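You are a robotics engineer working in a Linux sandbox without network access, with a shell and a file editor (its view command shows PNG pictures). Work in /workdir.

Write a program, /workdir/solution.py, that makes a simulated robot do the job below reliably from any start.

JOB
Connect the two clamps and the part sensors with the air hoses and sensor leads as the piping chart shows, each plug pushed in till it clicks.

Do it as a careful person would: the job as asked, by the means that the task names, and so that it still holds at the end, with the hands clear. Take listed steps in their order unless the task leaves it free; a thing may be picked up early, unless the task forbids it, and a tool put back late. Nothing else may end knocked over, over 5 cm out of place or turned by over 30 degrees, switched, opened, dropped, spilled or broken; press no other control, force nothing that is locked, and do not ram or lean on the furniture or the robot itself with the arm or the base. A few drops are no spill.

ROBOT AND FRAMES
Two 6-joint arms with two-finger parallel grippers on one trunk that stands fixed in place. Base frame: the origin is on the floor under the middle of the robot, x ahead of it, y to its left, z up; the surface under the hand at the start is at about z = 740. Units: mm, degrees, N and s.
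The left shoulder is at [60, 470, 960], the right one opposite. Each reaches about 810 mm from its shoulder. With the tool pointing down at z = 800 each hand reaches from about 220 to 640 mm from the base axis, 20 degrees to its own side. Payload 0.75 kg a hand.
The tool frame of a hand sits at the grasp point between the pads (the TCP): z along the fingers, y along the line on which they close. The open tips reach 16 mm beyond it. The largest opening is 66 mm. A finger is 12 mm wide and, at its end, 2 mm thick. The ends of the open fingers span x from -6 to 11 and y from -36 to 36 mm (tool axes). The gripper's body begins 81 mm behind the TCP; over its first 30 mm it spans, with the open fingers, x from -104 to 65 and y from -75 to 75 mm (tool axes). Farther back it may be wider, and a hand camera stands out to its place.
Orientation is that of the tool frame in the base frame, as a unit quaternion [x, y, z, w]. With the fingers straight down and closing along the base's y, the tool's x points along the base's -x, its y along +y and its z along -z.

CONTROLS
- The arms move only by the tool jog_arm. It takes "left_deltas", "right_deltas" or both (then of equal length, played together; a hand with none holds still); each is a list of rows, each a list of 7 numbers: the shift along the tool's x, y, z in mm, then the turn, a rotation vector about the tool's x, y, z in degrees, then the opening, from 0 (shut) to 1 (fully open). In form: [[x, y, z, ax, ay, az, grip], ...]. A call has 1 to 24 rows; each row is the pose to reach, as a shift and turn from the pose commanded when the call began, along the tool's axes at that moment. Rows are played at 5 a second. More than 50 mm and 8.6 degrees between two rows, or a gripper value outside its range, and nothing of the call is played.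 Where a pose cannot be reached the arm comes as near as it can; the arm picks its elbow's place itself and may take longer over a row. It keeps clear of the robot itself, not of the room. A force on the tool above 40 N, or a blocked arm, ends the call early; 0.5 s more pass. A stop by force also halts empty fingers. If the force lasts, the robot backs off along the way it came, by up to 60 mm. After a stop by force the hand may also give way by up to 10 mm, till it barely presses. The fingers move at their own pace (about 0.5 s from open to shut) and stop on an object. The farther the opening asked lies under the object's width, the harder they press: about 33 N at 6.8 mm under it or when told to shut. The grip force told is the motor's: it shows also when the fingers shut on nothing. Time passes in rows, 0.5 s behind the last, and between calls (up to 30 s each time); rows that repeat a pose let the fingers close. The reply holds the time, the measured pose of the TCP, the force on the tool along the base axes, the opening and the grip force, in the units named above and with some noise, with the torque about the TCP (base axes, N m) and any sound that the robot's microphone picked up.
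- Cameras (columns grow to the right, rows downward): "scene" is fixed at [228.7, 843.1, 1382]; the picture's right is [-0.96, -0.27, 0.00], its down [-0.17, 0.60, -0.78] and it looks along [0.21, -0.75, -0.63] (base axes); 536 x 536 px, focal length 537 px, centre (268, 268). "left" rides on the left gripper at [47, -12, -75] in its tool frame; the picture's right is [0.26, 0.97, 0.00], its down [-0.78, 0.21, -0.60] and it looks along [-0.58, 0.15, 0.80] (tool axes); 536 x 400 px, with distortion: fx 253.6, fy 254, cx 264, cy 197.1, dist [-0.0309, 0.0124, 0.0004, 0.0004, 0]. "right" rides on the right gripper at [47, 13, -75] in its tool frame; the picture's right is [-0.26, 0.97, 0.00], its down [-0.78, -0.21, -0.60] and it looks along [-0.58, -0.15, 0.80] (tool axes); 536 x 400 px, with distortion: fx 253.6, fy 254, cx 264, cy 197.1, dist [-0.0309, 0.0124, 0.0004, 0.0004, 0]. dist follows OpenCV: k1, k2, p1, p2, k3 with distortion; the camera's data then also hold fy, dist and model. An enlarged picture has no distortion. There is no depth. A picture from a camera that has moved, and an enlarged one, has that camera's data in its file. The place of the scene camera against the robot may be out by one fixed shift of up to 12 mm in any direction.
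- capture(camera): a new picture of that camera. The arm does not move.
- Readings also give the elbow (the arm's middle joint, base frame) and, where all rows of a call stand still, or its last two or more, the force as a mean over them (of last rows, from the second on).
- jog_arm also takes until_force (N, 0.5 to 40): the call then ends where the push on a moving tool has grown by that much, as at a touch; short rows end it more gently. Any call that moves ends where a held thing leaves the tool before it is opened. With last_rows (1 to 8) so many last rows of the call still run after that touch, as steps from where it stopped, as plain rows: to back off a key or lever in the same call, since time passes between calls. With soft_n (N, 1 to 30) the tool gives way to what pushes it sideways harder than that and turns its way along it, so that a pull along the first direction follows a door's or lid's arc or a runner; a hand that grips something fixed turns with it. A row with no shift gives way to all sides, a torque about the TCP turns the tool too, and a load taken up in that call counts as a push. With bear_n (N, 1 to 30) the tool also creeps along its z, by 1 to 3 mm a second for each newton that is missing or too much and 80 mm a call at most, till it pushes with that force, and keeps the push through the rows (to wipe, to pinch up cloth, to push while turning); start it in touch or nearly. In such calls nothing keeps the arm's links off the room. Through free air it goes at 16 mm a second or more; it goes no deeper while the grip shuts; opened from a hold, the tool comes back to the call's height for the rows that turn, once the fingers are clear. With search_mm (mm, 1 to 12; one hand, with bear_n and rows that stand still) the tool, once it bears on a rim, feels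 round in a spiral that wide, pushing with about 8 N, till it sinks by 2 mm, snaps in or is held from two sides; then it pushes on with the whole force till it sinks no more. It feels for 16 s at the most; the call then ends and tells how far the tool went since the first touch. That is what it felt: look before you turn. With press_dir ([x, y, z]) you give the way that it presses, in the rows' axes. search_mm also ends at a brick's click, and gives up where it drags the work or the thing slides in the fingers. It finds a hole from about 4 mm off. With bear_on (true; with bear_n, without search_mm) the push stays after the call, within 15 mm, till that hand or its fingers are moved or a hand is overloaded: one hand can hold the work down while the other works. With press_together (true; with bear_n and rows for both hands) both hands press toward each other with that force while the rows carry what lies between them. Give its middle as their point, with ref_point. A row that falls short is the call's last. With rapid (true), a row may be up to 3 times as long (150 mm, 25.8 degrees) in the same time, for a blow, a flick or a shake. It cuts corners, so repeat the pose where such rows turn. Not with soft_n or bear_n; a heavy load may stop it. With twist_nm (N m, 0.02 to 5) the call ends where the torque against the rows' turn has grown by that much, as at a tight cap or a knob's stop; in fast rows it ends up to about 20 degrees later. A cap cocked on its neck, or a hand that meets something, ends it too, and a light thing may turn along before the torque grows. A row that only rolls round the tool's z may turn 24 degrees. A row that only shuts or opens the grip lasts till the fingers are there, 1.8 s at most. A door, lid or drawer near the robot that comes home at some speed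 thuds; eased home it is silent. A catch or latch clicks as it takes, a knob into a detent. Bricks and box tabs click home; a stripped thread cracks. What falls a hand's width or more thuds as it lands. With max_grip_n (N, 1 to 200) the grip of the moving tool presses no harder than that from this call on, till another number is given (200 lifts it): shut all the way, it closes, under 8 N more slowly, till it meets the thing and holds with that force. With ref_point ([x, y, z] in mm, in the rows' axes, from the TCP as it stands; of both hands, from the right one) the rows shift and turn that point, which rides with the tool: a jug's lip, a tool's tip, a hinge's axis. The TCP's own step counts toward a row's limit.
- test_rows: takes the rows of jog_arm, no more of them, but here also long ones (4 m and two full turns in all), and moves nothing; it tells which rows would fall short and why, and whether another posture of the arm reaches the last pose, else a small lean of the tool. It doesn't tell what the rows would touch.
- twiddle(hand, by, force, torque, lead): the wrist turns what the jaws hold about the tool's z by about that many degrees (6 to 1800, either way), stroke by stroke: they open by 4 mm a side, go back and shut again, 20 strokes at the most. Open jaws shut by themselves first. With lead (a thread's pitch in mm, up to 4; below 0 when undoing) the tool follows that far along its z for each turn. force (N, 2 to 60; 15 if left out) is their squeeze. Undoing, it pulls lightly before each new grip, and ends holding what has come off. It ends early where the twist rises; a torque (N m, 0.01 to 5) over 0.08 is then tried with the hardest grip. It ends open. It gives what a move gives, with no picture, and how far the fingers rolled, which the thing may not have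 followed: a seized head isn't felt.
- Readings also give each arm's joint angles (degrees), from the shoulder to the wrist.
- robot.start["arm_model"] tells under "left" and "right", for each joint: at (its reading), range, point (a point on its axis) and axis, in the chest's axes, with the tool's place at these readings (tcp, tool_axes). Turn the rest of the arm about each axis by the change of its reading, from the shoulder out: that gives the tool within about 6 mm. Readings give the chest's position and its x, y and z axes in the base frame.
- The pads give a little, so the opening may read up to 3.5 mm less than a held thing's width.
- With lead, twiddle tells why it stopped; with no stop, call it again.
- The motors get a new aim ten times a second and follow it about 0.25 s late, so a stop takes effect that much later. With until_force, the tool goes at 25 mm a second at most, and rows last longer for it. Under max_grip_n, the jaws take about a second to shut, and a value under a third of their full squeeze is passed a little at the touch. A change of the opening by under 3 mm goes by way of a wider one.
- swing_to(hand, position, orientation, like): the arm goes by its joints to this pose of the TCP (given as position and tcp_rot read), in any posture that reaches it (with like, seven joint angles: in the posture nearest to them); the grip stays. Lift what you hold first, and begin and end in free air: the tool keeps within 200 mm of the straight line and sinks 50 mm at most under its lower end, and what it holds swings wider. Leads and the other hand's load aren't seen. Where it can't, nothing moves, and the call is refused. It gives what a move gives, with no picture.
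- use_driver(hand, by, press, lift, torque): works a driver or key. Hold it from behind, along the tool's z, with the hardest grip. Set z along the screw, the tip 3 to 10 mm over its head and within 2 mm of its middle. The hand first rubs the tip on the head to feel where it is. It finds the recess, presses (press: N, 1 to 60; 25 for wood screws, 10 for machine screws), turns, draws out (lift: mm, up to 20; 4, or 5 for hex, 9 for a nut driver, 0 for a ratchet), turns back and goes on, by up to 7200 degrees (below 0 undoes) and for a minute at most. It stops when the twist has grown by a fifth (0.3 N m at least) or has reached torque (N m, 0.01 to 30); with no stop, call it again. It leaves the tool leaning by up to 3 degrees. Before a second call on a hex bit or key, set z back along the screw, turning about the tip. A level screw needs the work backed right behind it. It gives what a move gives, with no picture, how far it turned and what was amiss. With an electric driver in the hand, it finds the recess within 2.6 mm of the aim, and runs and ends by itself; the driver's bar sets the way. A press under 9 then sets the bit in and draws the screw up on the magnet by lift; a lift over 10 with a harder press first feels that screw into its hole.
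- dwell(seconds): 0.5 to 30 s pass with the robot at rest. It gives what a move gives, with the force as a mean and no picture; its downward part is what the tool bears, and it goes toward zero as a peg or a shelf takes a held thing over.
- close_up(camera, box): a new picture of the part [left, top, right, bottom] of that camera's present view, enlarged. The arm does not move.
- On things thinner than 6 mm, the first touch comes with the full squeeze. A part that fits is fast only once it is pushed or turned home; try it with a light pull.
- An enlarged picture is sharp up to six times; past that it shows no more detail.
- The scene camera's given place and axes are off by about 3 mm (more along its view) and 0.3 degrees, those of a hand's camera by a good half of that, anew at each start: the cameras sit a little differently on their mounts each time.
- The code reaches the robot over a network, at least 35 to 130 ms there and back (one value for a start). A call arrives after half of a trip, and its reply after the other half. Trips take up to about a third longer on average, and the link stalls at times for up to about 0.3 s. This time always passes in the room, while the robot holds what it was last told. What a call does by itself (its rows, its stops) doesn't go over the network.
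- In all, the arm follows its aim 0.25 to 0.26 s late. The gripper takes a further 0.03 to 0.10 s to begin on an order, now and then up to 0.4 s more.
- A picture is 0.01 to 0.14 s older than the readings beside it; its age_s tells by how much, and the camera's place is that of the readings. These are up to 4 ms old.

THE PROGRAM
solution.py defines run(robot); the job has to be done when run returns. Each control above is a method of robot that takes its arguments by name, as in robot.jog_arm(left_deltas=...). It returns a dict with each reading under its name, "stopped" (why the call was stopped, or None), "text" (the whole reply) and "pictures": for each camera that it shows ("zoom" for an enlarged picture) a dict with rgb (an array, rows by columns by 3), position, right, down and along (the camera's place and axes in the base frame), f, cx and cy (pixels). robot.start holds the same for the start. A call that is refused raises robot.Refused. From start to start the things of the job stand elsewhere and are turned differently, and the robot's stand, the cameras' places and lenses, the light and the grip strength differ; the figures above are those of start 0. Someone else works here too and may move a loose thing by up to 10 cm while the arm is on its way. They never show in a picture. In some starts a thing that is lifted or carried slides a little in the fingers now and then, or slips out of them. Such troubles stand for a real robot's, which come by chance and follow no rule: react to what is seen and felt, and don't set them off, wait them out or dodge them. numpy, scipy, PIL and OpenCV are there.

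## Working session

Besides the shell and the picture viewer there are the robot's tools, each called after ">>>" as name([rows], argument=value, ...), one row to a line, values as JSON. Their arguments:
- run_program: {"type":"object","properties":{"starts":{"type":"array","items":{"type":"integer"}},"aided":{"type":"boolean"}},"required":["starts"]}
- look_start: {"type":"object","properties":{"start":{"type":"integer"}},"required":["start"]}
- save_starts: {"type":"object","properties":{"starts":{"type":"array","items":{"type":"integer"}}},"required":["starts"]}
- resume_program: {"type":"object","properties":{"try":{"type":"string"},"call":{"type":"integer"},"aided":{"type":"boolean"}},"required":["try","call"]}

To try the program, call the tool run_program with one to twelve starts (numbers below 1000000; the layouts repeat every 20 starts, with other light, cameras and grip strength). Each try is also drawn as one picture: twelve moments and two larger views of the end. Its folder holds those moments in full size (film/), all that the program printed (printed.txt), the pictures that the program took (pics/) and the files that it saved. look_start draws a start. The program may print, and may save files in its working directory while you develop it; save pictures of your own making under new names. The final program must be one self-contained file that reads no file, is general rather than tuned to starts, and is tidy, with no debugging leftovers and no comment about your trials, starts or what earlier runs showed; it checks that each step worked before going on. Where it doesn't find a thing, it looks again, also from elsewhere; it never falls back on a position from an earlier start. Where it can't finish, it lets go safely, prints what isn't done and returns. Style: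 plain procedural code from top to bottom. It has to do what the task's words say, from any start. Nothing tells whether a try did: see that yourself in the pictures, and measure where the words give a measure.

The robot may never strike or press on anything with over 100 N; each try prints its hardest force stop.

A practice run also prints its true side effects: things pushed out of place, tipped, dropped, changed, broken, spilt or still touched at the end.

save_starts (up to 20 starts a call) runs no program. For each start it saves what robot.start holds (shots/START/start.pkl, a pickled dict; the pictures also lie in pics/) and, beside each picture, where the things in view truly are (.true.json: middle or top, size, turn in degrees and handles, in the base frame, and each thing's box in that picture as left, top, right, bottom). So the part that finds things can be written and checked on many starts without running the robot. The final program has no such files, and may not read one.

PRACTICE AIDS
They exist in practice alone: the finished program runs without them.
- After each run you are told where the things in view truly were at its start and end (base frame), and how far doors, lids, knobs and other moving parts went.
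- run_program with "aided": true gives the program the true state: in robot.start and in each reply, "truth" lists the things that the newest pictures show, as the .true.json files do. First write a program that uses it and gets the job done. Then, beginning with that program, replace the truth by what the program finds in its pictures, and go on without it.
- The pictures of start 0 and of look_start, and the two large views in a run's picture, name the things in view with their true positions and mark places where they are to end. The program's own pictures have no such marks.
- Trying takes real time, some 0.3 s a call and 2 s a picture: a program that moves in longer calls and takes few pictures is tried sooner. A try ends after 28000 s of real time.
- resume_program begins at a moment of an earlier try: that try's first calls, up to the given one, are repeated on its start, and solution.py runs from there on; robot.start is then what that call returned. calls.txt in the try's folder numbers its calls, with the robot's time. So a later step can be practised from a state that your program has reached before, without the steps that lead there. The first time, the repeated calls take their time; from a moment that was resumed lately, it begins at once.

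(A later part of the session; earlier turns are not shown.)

```bash
cd /workdir && cat dev/src/70_handle.py
```

```text
# ---------------------------------------------------------------- taking a plug and pushing it in

GRIP_POINT = np.array([3.0, 0.0, 10.0])  # where the fingers hold a plug's body, in the tool's frame
GRIP_BACK = 17.0  # how far that place lies behind the plug's shoulder
PICK_OPENING, RELEASE_OPENING = 32.0, 27.0
STAND_OFF, HOVER = 45.0, 13.0
HEADINGS = np.arange(-60, 61, 10)
SWAYS = np.radians([(0, 0, 0)] * 3 + [(0, 2, 3), (0, -2, -3), (2, 0, 3), (-2, 0, -3)])
TOO_COSTLY = 30.0


def grip_pose(point, axis, side, lean):
    """The tool holding a plug at that point. It comes from that side, at the angle lean to the plug's axis."""
    cos, sin = np.cos(np.radians(lean))[..., None], np.sin(np.radians(lean))[..., None]
    forth, front = cos * axis - sin * side, sin * axis + cos * side
    rotation = np.stack([front, np.cross(forth, front), forth], -1)
    return pose(rotation, point - rotation @ GRIP_POINT)


def backed_off(tool, distance):
    return shifted(tool, -distance * tool[..., :3, 2])


def posture_cost(q, room):
    """Grows near the joints' limits and near a straight wrist."""
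    return (np.where(room < 1.5, 1e3, np.maximum(0, 12 - room) / 8) + np.maximum(0, 0.5 - np.abs(q[..., 4])) * 6)


def nearness_cost(gap):
    return np.maximum(0, 8 - gap) * 0.15 + np.maximum(0, 2 - gap) * 1.5


def seat_options(cell, arm, point, axis, socket):
    """Tool poses that seat a plug held so, one for each heading and bend of the wrist: pose, posture and cost."""
    forth = unit(Z - axis * axis[2])
    upright = grip_pose(np.zeros(3), -Z, -turn((np.radians(HEADINGS) + cell.place[3])[:, None] * Z) @ X, np.array(90.0))
    tools = shifted(upright, socket_point(cell, socket) - upright[:, :3, 3]) @ inverse(
        pose(np.stack([axis, np.cross(forth, axis), forth], 1), point))
    cost = nearness_cost(clearance(cell, tools, RELEASE_OPENING)) + (HEADINGS / 30) ** 2
    options = []
    for branch in (1, -1):
        q, room = backward(arm, np.array([tools, shifted(tools, 30 * Z)]), branch)
        options.append((tools, q[0], cost + posture_cost(q, room).max(0)))
    return [np.concatenate(column) for column in zip(*options)]


def plan_grip(cell, plug, socket, only=None):
    """The best way to take a plug so that it can be seated in that socket, if any: arm, lean, side, posture and cost."""
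    upper, level = across(plug.axis)
    rolls = np.radians(np.r_[-30:31:6, 45:316:15])
    sides = np.cos(rolls)[:, None] * upper + np.sin(rolls)[:, None] * level
    best = SimpleNamespace(cost=np.inf)
    for lean in (50.0, 56.0, 62.0, 68.0, 73.0):
        tools = grip_pose(plug.point - GRIP_BACK * plug.axis, plug.axis, sides, np.array(lean))
        both = np.array([tools, backed_off(tools, STAND_OFF)])
        gap = np.minimum(clearance(cell, tools, PICK_OPENING), clearance(cell, both[1], FULL_OPENING) - 5)
        cost = nearness_cost(gap) + abs(lean - 58) / 25
        cost += 12 * tools[:, 2, 1] ** 2 + 4 * np.maximum(0, tools[:, 2, 2] + 0.5)
        axis = np.array([np.sin(np.radians(lean)), 0, np.cos(np.radians(lean))])
        for arm in [only] if only else cell.arms.values():
            seats = seat_options(cell, arm, GRIP_POINT + GRIP_BACK * axis, axis, socket) if socket else None
            for branch in (1, -1):
                q, room = backward(arm, both, branch)
                total = cost + posture_cost(q, room).max(0) + (1.5 if only else 0.1) * joint_travel(arm.true_q, q[1])
                if seats:
                    total += (seats[2] + 0.4 * joint_travel(q[0][:, None], seats[1])).min(1)
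                at = total.argmin()
                if total[at] < best.cost:
                    best = SimpleNamespace(cost=total[at], arm=arm, lean=lean, side=sides[at], q=q[1, at], tool=tools[at])
    return best


def socket_view(cell, arm):
    middle = 264 + SIDES[arm.name] * 8
    return take_view(cell, arm, [middle - 120, 0, middle + 120, 177])


def approach(cell, plug, grip, socket):
    """Brings the open hand up to a plug and looks at it from there. Gives the grip, the plug's pose and the picture."""
    arm = grip.arm
    make_way(cell, arm)
    arm.opening = FULL_OPENING
    travel(cell, arm, grip.q)
    for _ in range(3):
        view = close_view(cell, arm, plug.point - 10 * plug.axis, 90)
        frame = see_plug(view, plug)
        if frame is None:
            raise Trouble(f"the {plug.colour} plug does not show where it was seen")
        if length(frame[:3, 3] - plug.point) < 14 and frame[:3, 2] @ plug.axis > np.cos(np.radians(14)):
            break
        plug = new_plug(plug.colour, frame[:3, 3], frame[:3, 2], plug.score)
        grip = plan_grip(cell, plug, socket, arm)
        if grip.cost > TOO_COSTLY:
            raise Trouble(f"the {plug.colour} plug is out of reach")
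        if np.abs(grip.q - arm.true_q).max() < 0.6:
            drive(cell, arm, [grip.q], 20)
        else:
            travel(cell, arm, grip.q)
    return grip, frame, view


def take(cell, plug, grip, socket):
    """Picks a plug up and checks how it sits in the fingers."""
    grip, frame, view = approach(cell, plug, grip, socket)
    arm, axis = grip.arm, frame[:3, 2]
    tool = grip_pose(apply(frame, -GRIP_BACK * Z), axis, unit(grip.side - axis * (grip.side @ axis)), np.array(grip.lean))
    tool = shifted(tool, max(0.0, cell.place[2] + 5 - apply(tool, GRIP_POINT)[2]) * Z)
    arm.opening = float(np.clip(2 * room_beside(view, frame, tool[:3, 1]) - 8, 23, PICK_OPENING))
    nudge(cell, arm, backed_off(tool, 18))
    nudge(cell, arm, tool, 8, False)
    held = SimpleNamespace(colour=plug.colour, frame=inverse(arm.tool) @ frame, share=1.0, source=arm.true_q)
    held.frame[1, 3] = 0
    set_opening(cell, arm, 0.0)
    if not 12.5 < arm.width < 19.5:
        raise Trouble(f"the fingers closed to {arm.width} mm, not on the plug alone")
    arm.held = held
    nudge(cell, arm, shifted(arm.tool, 40 * Z), 15)
    if not see_held(socket_view(cell, arm), held):
        raise Trouble("the plug does not show in the fingers")
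    return arm


def pull_free(cell, arm, spot):
    """Lifts the held line till it hangs clear of all others, and trails it down again with its far end at the spot."""
    held, origin = arm.held, apply(arm.tool, GRIP_POINT)
    axis = unit((arm.tool @ held.frame)[:3, 2] * [1, 1, 0])
    way = np.copysign(1, axis @ cell.plate[:3, 1]) * cell.plate[:3, 1]
    over = origin - 170 * axis
    over[0] = np.clip(over[0], 290, max(290, cell.place[0] - 150))
    level = float(np.degrees(np.arccos(held.frame[2, 2])))
    postures = [arm.true_q]
    for point, direction, height, lean in (
            (origin - 30 * axis, axis, origin[2] - cell.place[2] + 110, level), (over, way, 375, level - 15),
            (spot + 100 * way, way, 375, level - 15), (spot + 270 * way, way, 230, level - 10),
            (spot + 350 * way, way, 55, level), (spot + 358 * way, way, 9, level)):
        tool = grip_pose(np.r_[point[:2], cell.place[2] + height], direction, Z, np.array(lean))
        postures.append(polish(arm, postures[-1], tool, 6, 14))
    drive(cell, arm, postures[1:-1], 22)
    held.source = postures[-1]


def ferry(cell, arm, goal):
    """Postures that take a held plug over to the goal, as low as is safe, for its line is short."""
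    for height in (850, 875, 900, 930):
        up, over = raised(arm, arm.true_q, height), raised(arm, goal, height)
        if clearance(cell, forward(arm, joint_path(arm, up, over, 20)), 16).min() > 12:
            break
    return [up, over, goal]


def in_front(cell, arm, q, rise, depth):
    """The posture that has the tool higher by so much, and drawn back till it is so far in front of the plate's middle."""
    tool = forward(arm, q)
    back = max(0.0, apply(inverse(cell.plate), tool[:3, 3])[0] + depth)
    return polish(arm, q, shifted(tool, rise * Z - back * cell.plate[:3, 0]))


def carry(cell, arm, socket):
    """Lifts the plug, turns it upright and brings it to its socket from the front."""
    held = arm.held
    tools, q, cost = seat_options(cell, arm, held.frame[:3, 3], held.frame[:3, 2], socket)
    at = (cost + 0.4 * joint_travel(arm.true_q, q)).argmin()
    if cost[at] > TOO_COSTLY:
        raise Trouble("the socket is out of reach for this hold")
    hover = polish(arm, q[at], shifted(tools[at], (STEM[held.colour] + HOVER) * Z))
    drive(cell, arm, ferry(cell, arm, in_front(cell, arm, hover, 25, 113)) + [hover], 22)


def tip_of(arm):
    return apply(arm.tool @ arm.held.frame, STEM[arm.held.colour] * Z)


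def tip_offset(arm):
    """The way from the held plug's tip to the middle of the socket's mouth: to the side, and how deep the tip is in."""
    offset = arm.held.mouth - tip_of(arm)
    return offset[:2], offset[2]


def upright(arm, height, sway=np.zeros(3)):
    """The tool pose nearest to the present one that has the plug upright with its tip so high over the socket."""
    held = arm.held
    axis = (arm.tool @ held.frame)[:3, 2]
    rotation = turn(sway) @ turn(unit(np.cross(axis, -Z)) * np.arccos(np.clip(-axis[2], -1, 1))) @ arm.tool[:3, :3]
    return pose(rotation, held.mouth + height * Z - rotation @ apply(held.frame, STEM[held.colour] * Z))


def inch(cell, arm, height):
    """Brings the plug upright over the socket. Turning a joint back is inexact, so it is avoided if that will do."""
    _, points, axes = chain(arm, arm.true_q)
    tip, axis = tip_of(arm), (arm.tool @ arm.held.frame)[:3, 2]
    sweeps = np.cross(axes, tip - points)
    weights = np.array([1, 1, 0.5, 18, 18, 6])
    rates, miss = np.c_[sweeps, axes] * weights, np.r_[arm.held.mouth + height * Z - tip, np.cross(axis, -Z)] * weights
    offers = []
    for used in np.ndindex((2,) * 6):
        active = rates * np.array(used)[:, None]
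        change = np.linalg.solve(active @ active.T + 30 * np.eye(6), active @ miss)
        doubt = length(sweeps) * used * np.where(change * arm.sides > 0, 0.0004, 0.0015)
        offers.append((((miss - change @ rates) ** 2).sum() + (doubt ** 2).sum(), change))
    change = min(offers, key=lambda offer: offer[0])[1]
    follow(cell, arm, (arm.q + change)[None], 100, tip_offset(arm)[1] < -1)


def bear(cell, arm, depth, force, sway):
    """Takes the plug along the socket's axis towards that depth. The soft joints are led on so as to add the force."""
    change = polish(arm, arm.true_q, upright(arm, -depth, sway)) - arm.true_q
    _, points, axes = chain(arm, arm.true_q)
    middle, half = slack(arm, arm.q)
    lead = middle + half * np.clip(change / 0.002, -1, 1) + GIVE * (np.cross(axes, tip_of(arm) - points) @ force)
    order = arm.q + change + lead
    play(cell, arm, np.linspace(known_order(cell, arm), order, 4)[[1, 2, 3, 3]])


def ease_off(cell, arm):
    play(cell, arm, np.linspace(known_order(cell, arm), arm.q + slack(arm, arm.q)[0], 4)[1:])


def look_at_socket(cell, arm, socket, span):
    """Measures the held plug and the socket's mouth in one picture; tells whether both show."""
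    view = socket_view(cell, arm)
    shows = see_held(view, arm.held)
    mouth = see_socket(cell, view, socket, arm.held.mouth, span, arm.held)
    if mouth is not None:
        arm.held.mouth = mouth
    return shows and mouth is not None


def enter(cell, arm, socket):
    """Sets the plug's tip into the socket by sight, sliding it over the rim if it lands there; tells if it went in."""
    shows = look_at_socket(cell, arm, socket, 8)
    if arm.held.frame[2, 2] < np.cos(np.radians(82)):
        raise Trouble("the plug has turned too far in the fingers")
    nudge(cell, arm, upright(arm, 8), 8)
    inch(cell, arm, 5)
    look_at_socket(cell, arm, socket, 4 if shows else 8)
    for height in (3, 2, 1.5, 1.5):
        inch(cell, arm, height)
        aside, depth = tip_offset(arm)
        if depth < -9:
            raise Trouble(f"something is in the way at {socket}")
        if depth > -0.3 or depth > -3 and length(aside) < 0.7:
            break
    for slide, sway in zip((0, 1.5, 3, 3), SWAYS[2:]):
        bear(cell, arm, 5, np.r_[slide * unit(tip_offset(arm)[0]), -1.5], sway * (tip_offset(arm)[1] > 1.2))
        if tip_offset(arm)[1] > 2.5:
            return True
        if not slide:
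            look_at_socket(cell, arm, socket, 3)
    return tip_offset(arm)[1] > 1.5


def push_home(cell, arm):
    """Pushes the plug in till it clicks, harder step by step, steering against drift and rocking it if it sticks."""
    sideways, cell.sounds = np.zeros(2), ""
    for force, sway in zip((4, 10, 15, 15, 18, 21, 24), SWAYS):
        aside, depth = tip_offset(arm)
        sideways = np.clip(sideways + 0.8 * aside, -6, 6)
        try:
            bear(cell, arm, max(STEM[arm.held.colour] - 4, depth) + 3, np.r_[sideways, -force], sway)
        except Trouble:
            break
        if "snap" in cell.sounds or force > 4 and tip_offset(arm)[1] < 2.5:
            break
    return "snap" in cell.sounds


def insert(cell, arm, socket):
    """Gets the held plug from above the socket into it."""
    arm.held.mouth = socket_point(cell, socket)
    for _ in range(4):
        clicked = enter(cell, arm, socket) and push_home(cell, arm)
        if clicked:
            cell.seated.append(socket)
            arm.held = None
        ease_off(cell, arm)
        if clicked:
            return
        nudge(cell, arm, shifted(arm.tool, (tip_offset(arm)[1] + HOVER + 2) * Z), 8, False)
    raise Trouble("the plug does not click in")


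def over_plate(cell, arm):
    x, y, z = apply(inverse(cell.plate), arm.tool[:3, 3])
    return abs(x) < 85 and abs(y) < 310 and z > 55


def let_go(cell, arm):
    """Opens the fingers and backs out; from the plate, to the front."""
    arm.held = None
    set_opening(cell, arm, max(RELEASE_OPENING, arm.width + 6) if arm.width < 50 else FULL_OPENING)
    back = polish(arm, arm.true_q, backed_off(arm.tool, 45))
    drive(cell, arm, [back, in_front(cell, arm, back, 15, 125)] if over_plate(cell, arm) else [back], 20)


def put_back(cell, arm):
    """Lays a held plug down where it was taken."""
    if arm.held is not None and arm.width > 8:
        source = raised(arm, arm.held.source, forward(arm, arm.held.source)[2, 3] + 6)
        if length(arm.tool[:3, 3] - forward(arm, source)[:3, 3]) > 60:
            if over_plate(cell, arm):
                drive(cell, arm, [in_front(cell, arm, arm.true_q, *way) for way in ((20, -100), (35, 113))], 22)
            drive(cell, arm, ferry(cell, arm, raised(arm, source, forward(arm, source)[2, 3] + 25)), 22)
        drive(cell, arm, [source], 12, False)
```

```bash
cd /workdir && cat dev/src/90_run.py dev/dbg.py tmp/ed.py
```

```text
# ---------------------------------------------------------------- the job

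def lying_points(cell, side, front, back, near, far):
    """Places where lines may lie, between two depths and two distances from the plate's middle towards that side."""
    points = np.mgrid[front:back + 1:30, near:far + 1:30, 8:9].reshape(3, -1).T * [1, SIDES[side], 1]
    points = apply(cell.plate, points + 45 * Z * (points[:, :1] > -70))
    return points[points[:, 0] > 215], Y


def arch_points(cell, socket, heading, spread):
    """Where and how a line that has one end in the socket may arch and come down, so many degrees about a heading."""
    course = np.array([(0, 95), (50, 150), (110, 145), (170, 100), (200, 40), (225, 20), (250, 12), (290, 8)])
    slopes = np.radians([90, 20, -20, -45, -45, -40, -25, 0])[:, None, None]
    spokes = turn((heading + np.radians(np.linspace(-spread, spread, spread // 6 + 1)))[:, None] * Z) @ X
    points = socket_point(cell, socket) + course[:, None, :1] * spokes + (course[:, None, 1:] - SOCKET_TOP) * Z
    return points[points[..., 0] > 200], (np.cos(slopes) * spokes + np.sin(slopes) * Z)[points[..., 0] > 200]


def points_round(point, axis):
    return point + np.mgrid[-30:31:30, -30:31:30, :1].reshape(3, -1).T, axis


def drawback(plug, failed):
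    """Grows where a plug shows badly, and where taking one has failed before."""
    return 5 * max(0.0, 0.7 - plug.score) + 3 * sum(length(plug.point - point) < 30 for point in failed)


def outline(plug):
    """Points along a line in the table's plane, from the tip of this plug to the tip of the other."""
    reaches = np.arange(-45, 0, 9)[:, None]
    parts = [plug.course[0] - reaches * plug.axis, plug.course]
    if plug.mate:
        parts.append(plug.course[-1] - reaches * plug.mate.axis)
    return np.vstack(parts)[:, :2]


def crowding(plug, plugs):
    """How near the other loose lines come to this plug, and to its line."""
    others = [outline(other) for other in plugs if other is not plug and other is not plug.mate]
    gaps = cdist(outline(plug), np.vstack(others + [np.zeros(2)])).min(1)
    return gaps[1:6].min(), gaps.min()


def on_plate(cell, plug):
    x, y, _ = apply(inverse(cell.plate), plug.course).T
    return ((x > -72) & (x < 110) & (np.abs(y) < 345)).sum() > 2


def free_lane(cell, plug, plugs):
    """Where the far end should lie if the line is laid down in front of the plate, away from the others."""
    side = np.sign(apply(inverse(cell.plate), plug.course[15])[1])
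    far_y = cell.place[1] + 230 * side - np.copysign(180, plug.axis @ cell.plate[:3, 1])
    others = np.vstack([outline(other) for other in plugs if not on_plate(cell, other)] + [np.zeros(2)])
    others = others[np.abs(others[:, 1] - cell.place[1] - 230 * side) < 200, 0]
    lanes = np.linspace(270, max(270, cell.place[0] - 135), 20)
    return np.array([lanes[np.abs(lanes[:, None] - others).min(1, initial=60).argmax()], far_y, TABLE])


def far_end(cell, plug, socket, trailed):
    """About how the other plug of a loose line will lie once this one is in the socket."""
    way = (plug.course[-1] + 36 * unit(plug.course[-1] - plug.course[-4]) - socket_point(cell, socket)) * [1, 1, 0]
    if trailed:
        way = cell.plate[:3, :3] @ (-190, np.copysign(195, -plug.axis @ cell.plate[:3, 1]), 0)
    point = socket_point(cell, socket) + unit(way) * np.clip(length(way), 200, 278) + (9 - SOCKET_TOP) * Z
    return new_plug(plug.colour, point, unit(unit(way) - 0.3 * Z), 1.0)


def new_offer(cost, plug, grip, socket, spot=None, rest=None):
    """A step: take the plug; trail its line to the spot, if any; then put it in the socket, if any, or lay it down."""
    return SimpleNamespace(cost=cost, plug=plug, grip=grip, socket=socket, spot=spot, rest=rest)


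def line_offers(cell, views, line, failed):
    """Ways to begin a loose line, or first to clear one off the plate.

    Best is a line on this side whose plug lies free, and whose other plug will come to lie clear and in reach.
    """
    side, colour, device, block = line
    plugs = [plug for own in STEM for plug in find_lines(cell, views, own, 0.3)
             if not plug.socket and (not plug.mate.socket if plug.mate else plug.score > 0.4 and plug.worth > 7)]
    offers = []
    for plug in plugs:
        plug_gap, line_gap = crowding(plug, plugs)
        base = drawback(plug, failed) + np.interp(plug_gap, (6, 13, 24), (6, 2, 0)) + 0.5 * (plug.mate is None)
        if not plug.mate and plug.worth < 11 and half_plugged(cell, plug.colour):
            continue
        if on_plate(cell, plug) and plug.sure:
            grip = plan_grip(cell, plug, None)
            offers.append(new_offer(base + grip.cost - 7, plug, grip, None, free_lane(cell, plug, plugs)))
        elif plug.colour == colour:
            base += 15 * (apply(inverse(cell.plate), plug.course[15])[1] * SIDES[side] < 0)
            for extra, socket, other in ((0, device, block), (1, block, device)):
                for trailed in (True,) if line_gap < 13 or on_plate(cell, plug) else (False, True):
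                    rest = far_end(cell, plug, socket, trailed)
                    cost = base + extra + 1.5 * trailed + np.interp(rest.axis[1] * SIDES[side], (-0.6, -0.3, 0.3, 0.55), (2.5, 5, 3, 0))
                    cost += np.interp(free_space(cell, rest.point + 15 * Z), (0, 25, 60), (5, 2.5, 0))
                    if cost + 1 < min([offer.cost for offer in offers], default=np.inf):
                        grip = plan_grip(cell, plug, socket)
                        cost += grip.cost + min(plan_grip(cell, rest, other).cost - 2, 12)
                        offers.append(new_offer(cost, plug, grip, socket, rest.point if trailed else None, rest.point))
    return offers


def seek_line(cell, line, failed):
    """Looks at one region after another till it sees for sure a good way to begin a line."""
    views = []
    for *bounds, count, bearable in ((-380, -80, -30, 510, 3, 9), (-380, -80, -30, 510, 1, 12), (-110, 100, -90, 420, 2, 16),
                                     (-380, -80, -510, 0, 3, 16), (-110, 100, -420, 0, 2, TOO_COSTLY)):
        region = lying_points(cell, line[0], *bounds)
        for looked_closer in (False, True):
            survey(cell, views, 1 if looked_closer else count, *region)
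            best = min(line_offers(cell, views, line, failed), key=lambda offer: offer.cost, default=None)
            if best is None or best.cost > bearable:
                break
            if best.plug.sure or looked_closer:
                return best
            region = points_round(best.plug.point, best.plug.axis)
    raise Trouble("no loose line for it shows within reach")


def seek_end(cell, line):
    """Follows a line that has one plug in to its other plug, and gives the way to finish it."""
    socket, begun = sorted(line[2:], key=lambda name: name in cell.seated)
    way = cell.rests[begun] - socket_point(cell, begun)
    views, region = [], None
    for count, spread in ((2, 18), (1, 0), (1, 0), (2, 54), (1, 0), (1, 0), (2, 180), (1, 0)):
        survey(cell, views, count, *(arch_points(cell, begun, np.arctan2(way[1], way[0]), spread) if spread else region))
        end, = [end for end in find_lines(cell, views, line[1], 0.25) if end.socket == begun]
        plug, axis = end.mate, unit(end.course[-1] - end.course[-4])
        if plug and not plug.socket and plug.sure and plug.score + end.worth / 60 > 0.62:
            grip = plan_grip(cell, plug, socket)
            if grip.cost > TOO_COSTLY:
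                raise Trouble(f"the free end of the line at {begun} is out of reach")
            return new_offer(0, plug, grip, socket)
        points, _ = points_round(np.maximum(end.course[-1] + 20 * axis, (200, -900, TABLE + 10)), axis)
        region = np.vstack([points, end.course[15::3]]), axis
    raise Trouble(f"the free end of the line at {begun} does not show")


def recover(cell):
    """Lays down whatever the working hand holds and gets it clear."""
    for step in (put_back, let_go):
        try:
            if cell.last.held is not None or cell.last.tool[2, 3] < 900:
                step(cell, cell.last)
        except Trouble as trouble:
            print(trouble)


def advance(cell, line, failed):
    """Does the next step for a line of the chart."""
    offer = seek_end(cell, line) if set(line[2:]) & set(cell.seated) else seek_line(cell, line, failed)
    failed.append(offer.plug.point)
    arm = take(cell, offer.plug, offer.grip, offer.socket)
    if offer.spot is not None:
        pull_free(cell, arm, offer.spot)
    if offer.socket:
        cell.rests[offer.socket] = offer.rest
        carry(cell, arm, offer.socket)
        insert(cell, arm, offer.socket)
    else:
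        put_back(cell, arm)
    let_go(cell, arm)


def connect(cell, line):
    """Plugs both ends of one line of the chart in, trying several times."""
    failed = []
    for _ in range(6):
        try:
            if not set(line[2:]) <= set(cell.seated):
                advance(cell, line, failed)
        except Trouble as trouble:
            print(f"{line[2]} to {line[3]}: {trouble}")
            recover(cell)


def new_cell(robot):
    start = robot.start
    cell = SimpleNamespace(robot=robot, arms={name: new_arm(start, name) for name in SIDES}, seated=[], last=None,
                           sightings={name: [] for name in SIDES}, place=np.array([540, 0, TABLE, 0.0]), rests={},
                           sounds="", random=np.random.default_rng(0))
    cell.plate = plate_pose(cell.place)
    take_reply(cell, start)
    for name, arm in cell.arms.items():
        picture = start["pictures"][name]
        axes = Rotation.from_matrix(np.array([picture["right"], picture["down"], picture["along"]]).T).as_matrix()
        arm.mount = inverse(forward(arm, arm.q)) @ pose(axes, picture["position"])
        arm.focal, arm.centre = picture["f"], np.array([picture["cx"], picture["cy"]])
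    return cell


def run(robot):
    cell = new_cell(robot)
    try:
        for arm in cell.arms.values():
            learn_arm(cell, arm)
        for line in CHART:
            connect(cell, line)
        for arm in cell.arms.values():
            park(cell, arm)
    except Trouble as trouble:
        print(trouble)
    missing = [name for name in SOCKETS if name not in cell.seated]
    print("Not plugged in: " + ", ".join(missing) if missing else "All eight lines are connected.")
"""dev helpers: logging wrappers"""
import sys,os,pickle,time,threading,copy
import numpy as np
import main as M
from main import *
np.set_printoptions(suppress=True,precision=1,linewidth=200)
def watchdog(sec):
    def f():
        print('WATCHDOG'); sys.stdout.flush(); os._exit(3)
    t=threading.Timer(sec,f); t.daemon=True; t.start()
S=SimpleNamespace(film=False,n=0,calls=0,truth=None,log=None,tag='',t0=time.time())
def log(*a):
    if S.log is None: S.log=open('log.txt','w')
    print(f'[c{S.calls} v{S.n} {time.time()-S.t0:.0f}s]',*a,file=S.log); S.log.flush()
class Proxy:
    def __init__(s,robot): s._r=robot; s.start=robot.start; s.Refused=robot.Refused
    def __getattr__(s,name):
        f=getattr(s._r,name)
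        def g(**kw):
            S.calls+=1; r=f(**kw)
            if r.get('truth'): S.truth=r['truth']['things'] if isinstance(r['truth'],dict) else r['truth']
            if r.get('stopped') or r.get('heard'): log('  reply',name,r.get('stopped'),'| heard',r.get('heard'),[v for k,v in r.items() if 'went since' in k])
            return r
        return g
def strip(view):
    d={k:v for k,v in vars(view).items() if k in('q','mount','focal','centre','bend','pose','rims','name','truth','tag','tool','plate','seated','plug')}
    d['rgb']=view.rgb.astype(np.uint8); d['armname']=view.arm.name; d['gains']=view.arm.gains; d['errors']=view.arm.errors.copy()
    d['free']=np.packbits(view.free>0.5)
    return d
def save(view): pickle.dump(strip(view),open(f'v{view.name:03d}.pkl','wb'))
def load(f):
    d=pickle.load(open(f,'rb')); v=SimpleNamespace(**d); v.rgb=v.rgb.astype(np.float32)
    v.free=np.unpackbits(v.free)[:v.rgb.shape[0]*v.rgb.shape[1]].reshape(v.rgb.shape[:2]).astype(np.float32)
    v.arm=SimpleNamespace(name=v.armname,gains=v.gains,errors=v.errors,calibrated=True)
    return v
def hook():
    tv,sp,dr=M.take_view,M.sight_plate,M.drive
    def take_view(cell,arm,box=None):
        S.truth=None; v=tv(cell,arm,box); S.n+=1; v.name=S.n; v.truth=S.truth; v.tag=S.tag; v.tool=arm.tool.copy(); v.plate=cell.plate.copy(); v.seated=list(cell.seated); save(v); return v
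    def sight_plate(cell,view):
        old=view.pose.copy(); t=time.process_time(); ok=sp(cell,view); d=twist(inverse(old)@view.pose); view.plate=cell.plate.copy()
        log('  sight',view.arm.name,'rims',view.rims,ok,'moved',np.degrees(d[:3]).round(2).tolist(),d[3:].round(1).tolist(),f'{time.process_time()-t:.1f}s'); save(view); return ok
    def drive(cell,arm,postures,pace=40.0,free=True):
        a=arm.tool[:3,3].copy(); dr(cell,arm,postures,pace,free); g=forward(arm,postures[-1])
        log('  drive',arm.name,g[:3,3].round().tolist(),'len',round(length(g[:3,3]-a)),'err',(arm.tool[:3,3]-g[:3,3]).round(1).tolist(),'dq',np.degrees(arm.true_q-postures[-1]).round(2).tolist(),'q',np.degrees(arm.true_q).round().tolist(),'F',cell.reply[arm.name+'_wrist_force'])
    jg,ic,sh,ss,be=M.command,M.inch,M.see_held,M.see_socket,M.bear; S.jogs=open('jogs.pkl','wb')
    def command(cell,arm,order,control,**o):
        try: jg(cell,arm,order,control,**o)
        finally:
            r=cell.reply; pickle.dump((S.calls,arm.name,arm.q,arm.order,r[arm.name+'_wrist_force'],r[arm.name+'_moment'],r['time'],S.tag,(arm.bias,arm.play)),S.jogs); S.jogs.flush()
            if 'like' in o: log('  swing',arm.name,np.degrees(order).round().tolist(),'dq',np.degrees(arm.q-order).round(1).tolist())
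    def tipinfo(cell,arm): return ('tip',(tip_of(arm)-arm.held.mouth).round(1).tolist(),'tilt',np.degrees((arm.tool@arm.held.frame)[:2,2]).round(1).tolist(),'F',cell.reply[arm.name+'_wrist_force'])
    def inch(cell,arm,h): ic(cell,arm,h); log('   inch',h,*tipinfo(cell,arm))
    def bear(cell,arm,d,f,s): be(cell,arm,d,f,s); log('   bear',round(d,1),f.round(1).tolist(),*tipinfo(cell,arm))
    M.bear=bear
    def see_held(view,held):
        ok=sh(view,held); a=held.frame[:3,2]; log('  held',round(held.share,2),apply(held.frame,STEM[held.colour]*Z),np.degrees([np.arctan2(a[0],a[2]),a[1]]),'w',view.arm.width); return ok
    def see_socket(cell,view,name,guess,span,held):
        m=ss(cell,view,name,guess,span,held); log('  socket',round(view.share,2),None if m is None else (m-socket_point(cell,name),'TIP',tip_of(view.arm)-m))
        if m is not None: S.mouth=m
        return m
    S.mouth=np.zeros(3)
    M.take_view,M.sight_plate,M.drive,M.command,M.inch,M.see_held,M.see_socket=take_view,sight_plate,drive,command,inch,see_held,see_socket
def hook2():
    """logs for the whole pipeline"""
    fl,pg,tk,ca,ins,lg,rec,sp,rb,pr=M.find_lines,M.plan_grip,M.take,M.carry,M.insert,M.let_go,M.recover,M.see_plug,M.room_beside,None
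    def loc(cell,p): return apply(inverse(cell.plate),p).round().astype(int).tolist()
    def find_lines(cell,views,colour,least):
        t=time.process_time(); ends=fl(cell,views,colour,least); ix=lambda e:[id(x) for x in ends].index(id(e))
        log('LINES',colour,[v.name for v in views],f'{time.process_time()-t:.1f}s')
        for k,p in enumerate(ends): log('    ',k,p.socket or '',round(p.score,2),'S' if p.sure else '-',loc(cell,p.point),p.axis.round(2).tolist(),'w',round(p.worth,1),*(('to',loc(cell,p.course[-1])) if p.mate is None else ('mate',ix(p.mate))))
        return ends
    lo,pf=M.line_offers,M.pull_free
    def line_offers(cell,*a):
        o=lo(cell,*a)
        for x in o: log('   offer',round(x.cost,1),x.plug.colour,loc(cell,x.plug.point),x.socket,round(x.grip.cost,1),None if x.spot is None else loc(cell,x.spot))
        return o
    def pull_free(cell,arm,spot):
        log('PULL',loc(cell,spot)); dr=M.drive; c=apply(cell.plate,np.array([-150,0.6*loc(cell,spot)[1],150]))
        def drive(cell,arm,ps,pace):
            if S.film:
                for k,p in enumerate(ps): dr(cell,arm,[p],pace); scene(cell,f'pull{k}',c,800)
            else: dr(cell,arm,ps,pace); scene(cell,'pull',c,800)
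        M.drive=drive
        try: pf(cell,arm,spot)
        finally: M.drive=dr
    M.line_offers,M.pull_free=line_offers,pull_free
    def take(cell,plug,grip,socket):
        log('TAKE',socket,loc(cell,plug.point),plug.axis.round(2).tolist(),'cost',round(grip.cost,1),grip.arm.name,grip.lean,grip.side.round(2).tolist(),'t',cell.reply['time']); S.tag=f'take {socket}'; dump_state(cell); scene(cell,'take',apply(cell.plate,np.array([-80,0.6*loc(cell,plug.point)[1],50])),700)
        arm=tk(cell,plug,grip,socket); pickle.dump(arm.held,open(f'held{S.calls:04d}.pkl','wb')); return arm
    def see_plug(view,plug):
        t=time.process_time(); f=sp(view,plug); view.plug=(plug.colour,plug.point,plug.axis); save(view)
        log('  near',None if f is None else (f[:3,3]-plug.point,round(np.degrees(np.arccos(min(1,f[:3,2]@plug.axis))))),f'{time.process_time()-t:.1f}s'); return f
    def room_beside(*a): r=rb(*a); log('  room',r); return r
    def insert(cell,arm,socket):
        S.tag='ins '+socket; log('INSERT',socket,'t',cell.reply['time']); ins(cell,arm,socket); log('SEATED',socket,'t',cell.reply['time']); S.tag='survey'
    def recover(cell):
        log('TROUBLE',repr(sys.exc_info()[1])); scene(cell,'trouble',cell.last.tool[:3,3]*[1,1,0]+[0,0,800],600); S.tag='recover'; rec(cell); S.tag='survey'
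    M.find_lines,M.take,M.see_plug,M.room_beside,M.insert,M.recover=find_lines,take,see_plug,room_beside,insert,recover
    nc=M.new_cell
    def new_cell(robot): S.cell=nc(robot); return S.cell
    M.new_cell=new_cell
def full(robot,limit):
    watchdog(limit); hook(); hook2(); M.run(Proxy(robot)); cell=S.cell; log('END t',cell.reply['time'])
    scene(cell,'end',apply(cell.plate,np.array([0,0,100])),700)
def truth_lines(t):
    """[(colour,[plug,plug])], plug: point (shoulder), axis"""
    out=[]; t=t or []
    for k,x in enumerate(t):
        if 'corners' in x and 'plug' not in x['name'] and x['name'].split()[0] in STEM:
            c=x['name'].split()[0]; ps=[]
            for y in t[k+1:k+3]:
                if 'plug' not in y['name']: break
                ce=np.array(y['centre'],float); co=np.array(x['corners'],float); half=y['size'][2]/2
                d=length(co-ce); e=co[np.abs(d-(half-2)).argmin()]; a=unit(ce-e)
                if np.abs(d-(half-2)).min()>5: continue
                ct=np.cos(np.radians(y['tilt'])); 
                if abs(ct)<0.9: a=np.r_[unit(a[:2])*np.sqrt(1-ct*ct),-ct]
                ps.append(SimpleNamespace(colour=c,axis=a,point=ce+a*(half-STEM[c]),centre=ce,tilt=y['tilt']))
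            out.append((c,ps))
    return out
def scene(cell,name,around=None,size=None):
    p0=cell.robot.start['pictures']['scene']
    if around is None: r=cell.robot.capture(camera='scene'); p=r['pictures']['scene']
    else:
        d=np.array(around)-p0['position']; z=d@p0['along']; u=p0['cx']+p0['f']*(d@p0['right'])/z; v=p0['cy']+p0['f']*(d@p0['down'])/z; h=min(267,p0['f']*size/2/z)
        u=np.clip(u,h,536-h); v=np.clip(v,h,536-h)
        r=cell.robot.close_up(camera='scene',box=[float(u-h),float(v-h),float(u+h),float(v+h)]); p=r['pictures']['zoom']
    cv2.imwrite(f's{S.calls:04d}_{name}.png',p['rgb'][:,:,::-1])
def dump_state(cell):
    pickle.dump((cell.sightings,cell.place,{n:(a.errors,a.gains) for n,a in cell.arms.items()},cell.seated,cell.rests),open(f'state{S.calls:04d}.pkl','wb'))
def load_state(cell,f):
    cell.sightings,cell.place,d,cell.seated,cell.rests=pickle.load(open(f,'rb')); cell.plate=plate_pose(cell.place)
    for n,a in cell.arms.items(): a.errors,a.gains=d[n]; a.calibrated=True
    take_reply(cell,cell.reply)
def jogs(run):
    f=open(f'/workdir/runs/{run}/jogs.pkl','rb'); out=[]
    while True:
        try: out.append(pickle.load(f))
        except EOFError: return out
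def resume(robot,run,call):
    import glob
    st=pickle.load(open(f'/workdir/shots/{int(run.split("start")[1])%20}/start.pkl','rb')); now=robot.start
    P=Proxy(robot); P.start=st; cell=M.new_cell(P); cell.reply={**st,**now}
    last=lambda pat:[f for f in sorted(glob.glob(f'/workdir/runs/{run}/{pat}*.pkl')) if int(f[-8:-4])<=call][-1]
    load_state(cell,last('state'))
    for c,name,q,aq,F,Mo,t,tag,lags in jogs(run):
        if c<=call: a=cell.arms[name]; a.order=aq; a.bias,a.play=lags; arm=a
    for a in cell.arms.values(): a.opening=0.0 if a.width<20 else FULL_OPENING
    try: held=pickle.load(open(last('held'),'rb'))
    except IndexError: held=None
    return cell,arm,held
def sub(f,a,b,n=1):
    s=open(f).read(); assert s.count(a)>=1,(f,a); open(f,'w').write(s.replace(a,b) if n==0 else s.replace(a,b,n))
def between(f,a,b,new):
    s=open(f).read(); i=s.index(a); j=s.index(b,i) if b else len(s); open(f,'w').write(s[:i]+new+s[j:])
HD,A,V,PL,T,SH,P,H,R=['/workdir/dev/src/'+n+'.py' for n in('10_head','20_arm','30_view','40_plate','50_travel','55_shapes','60_plugs','70_handle','90_run')]
D='/workdir/dev/dbg.py'
```

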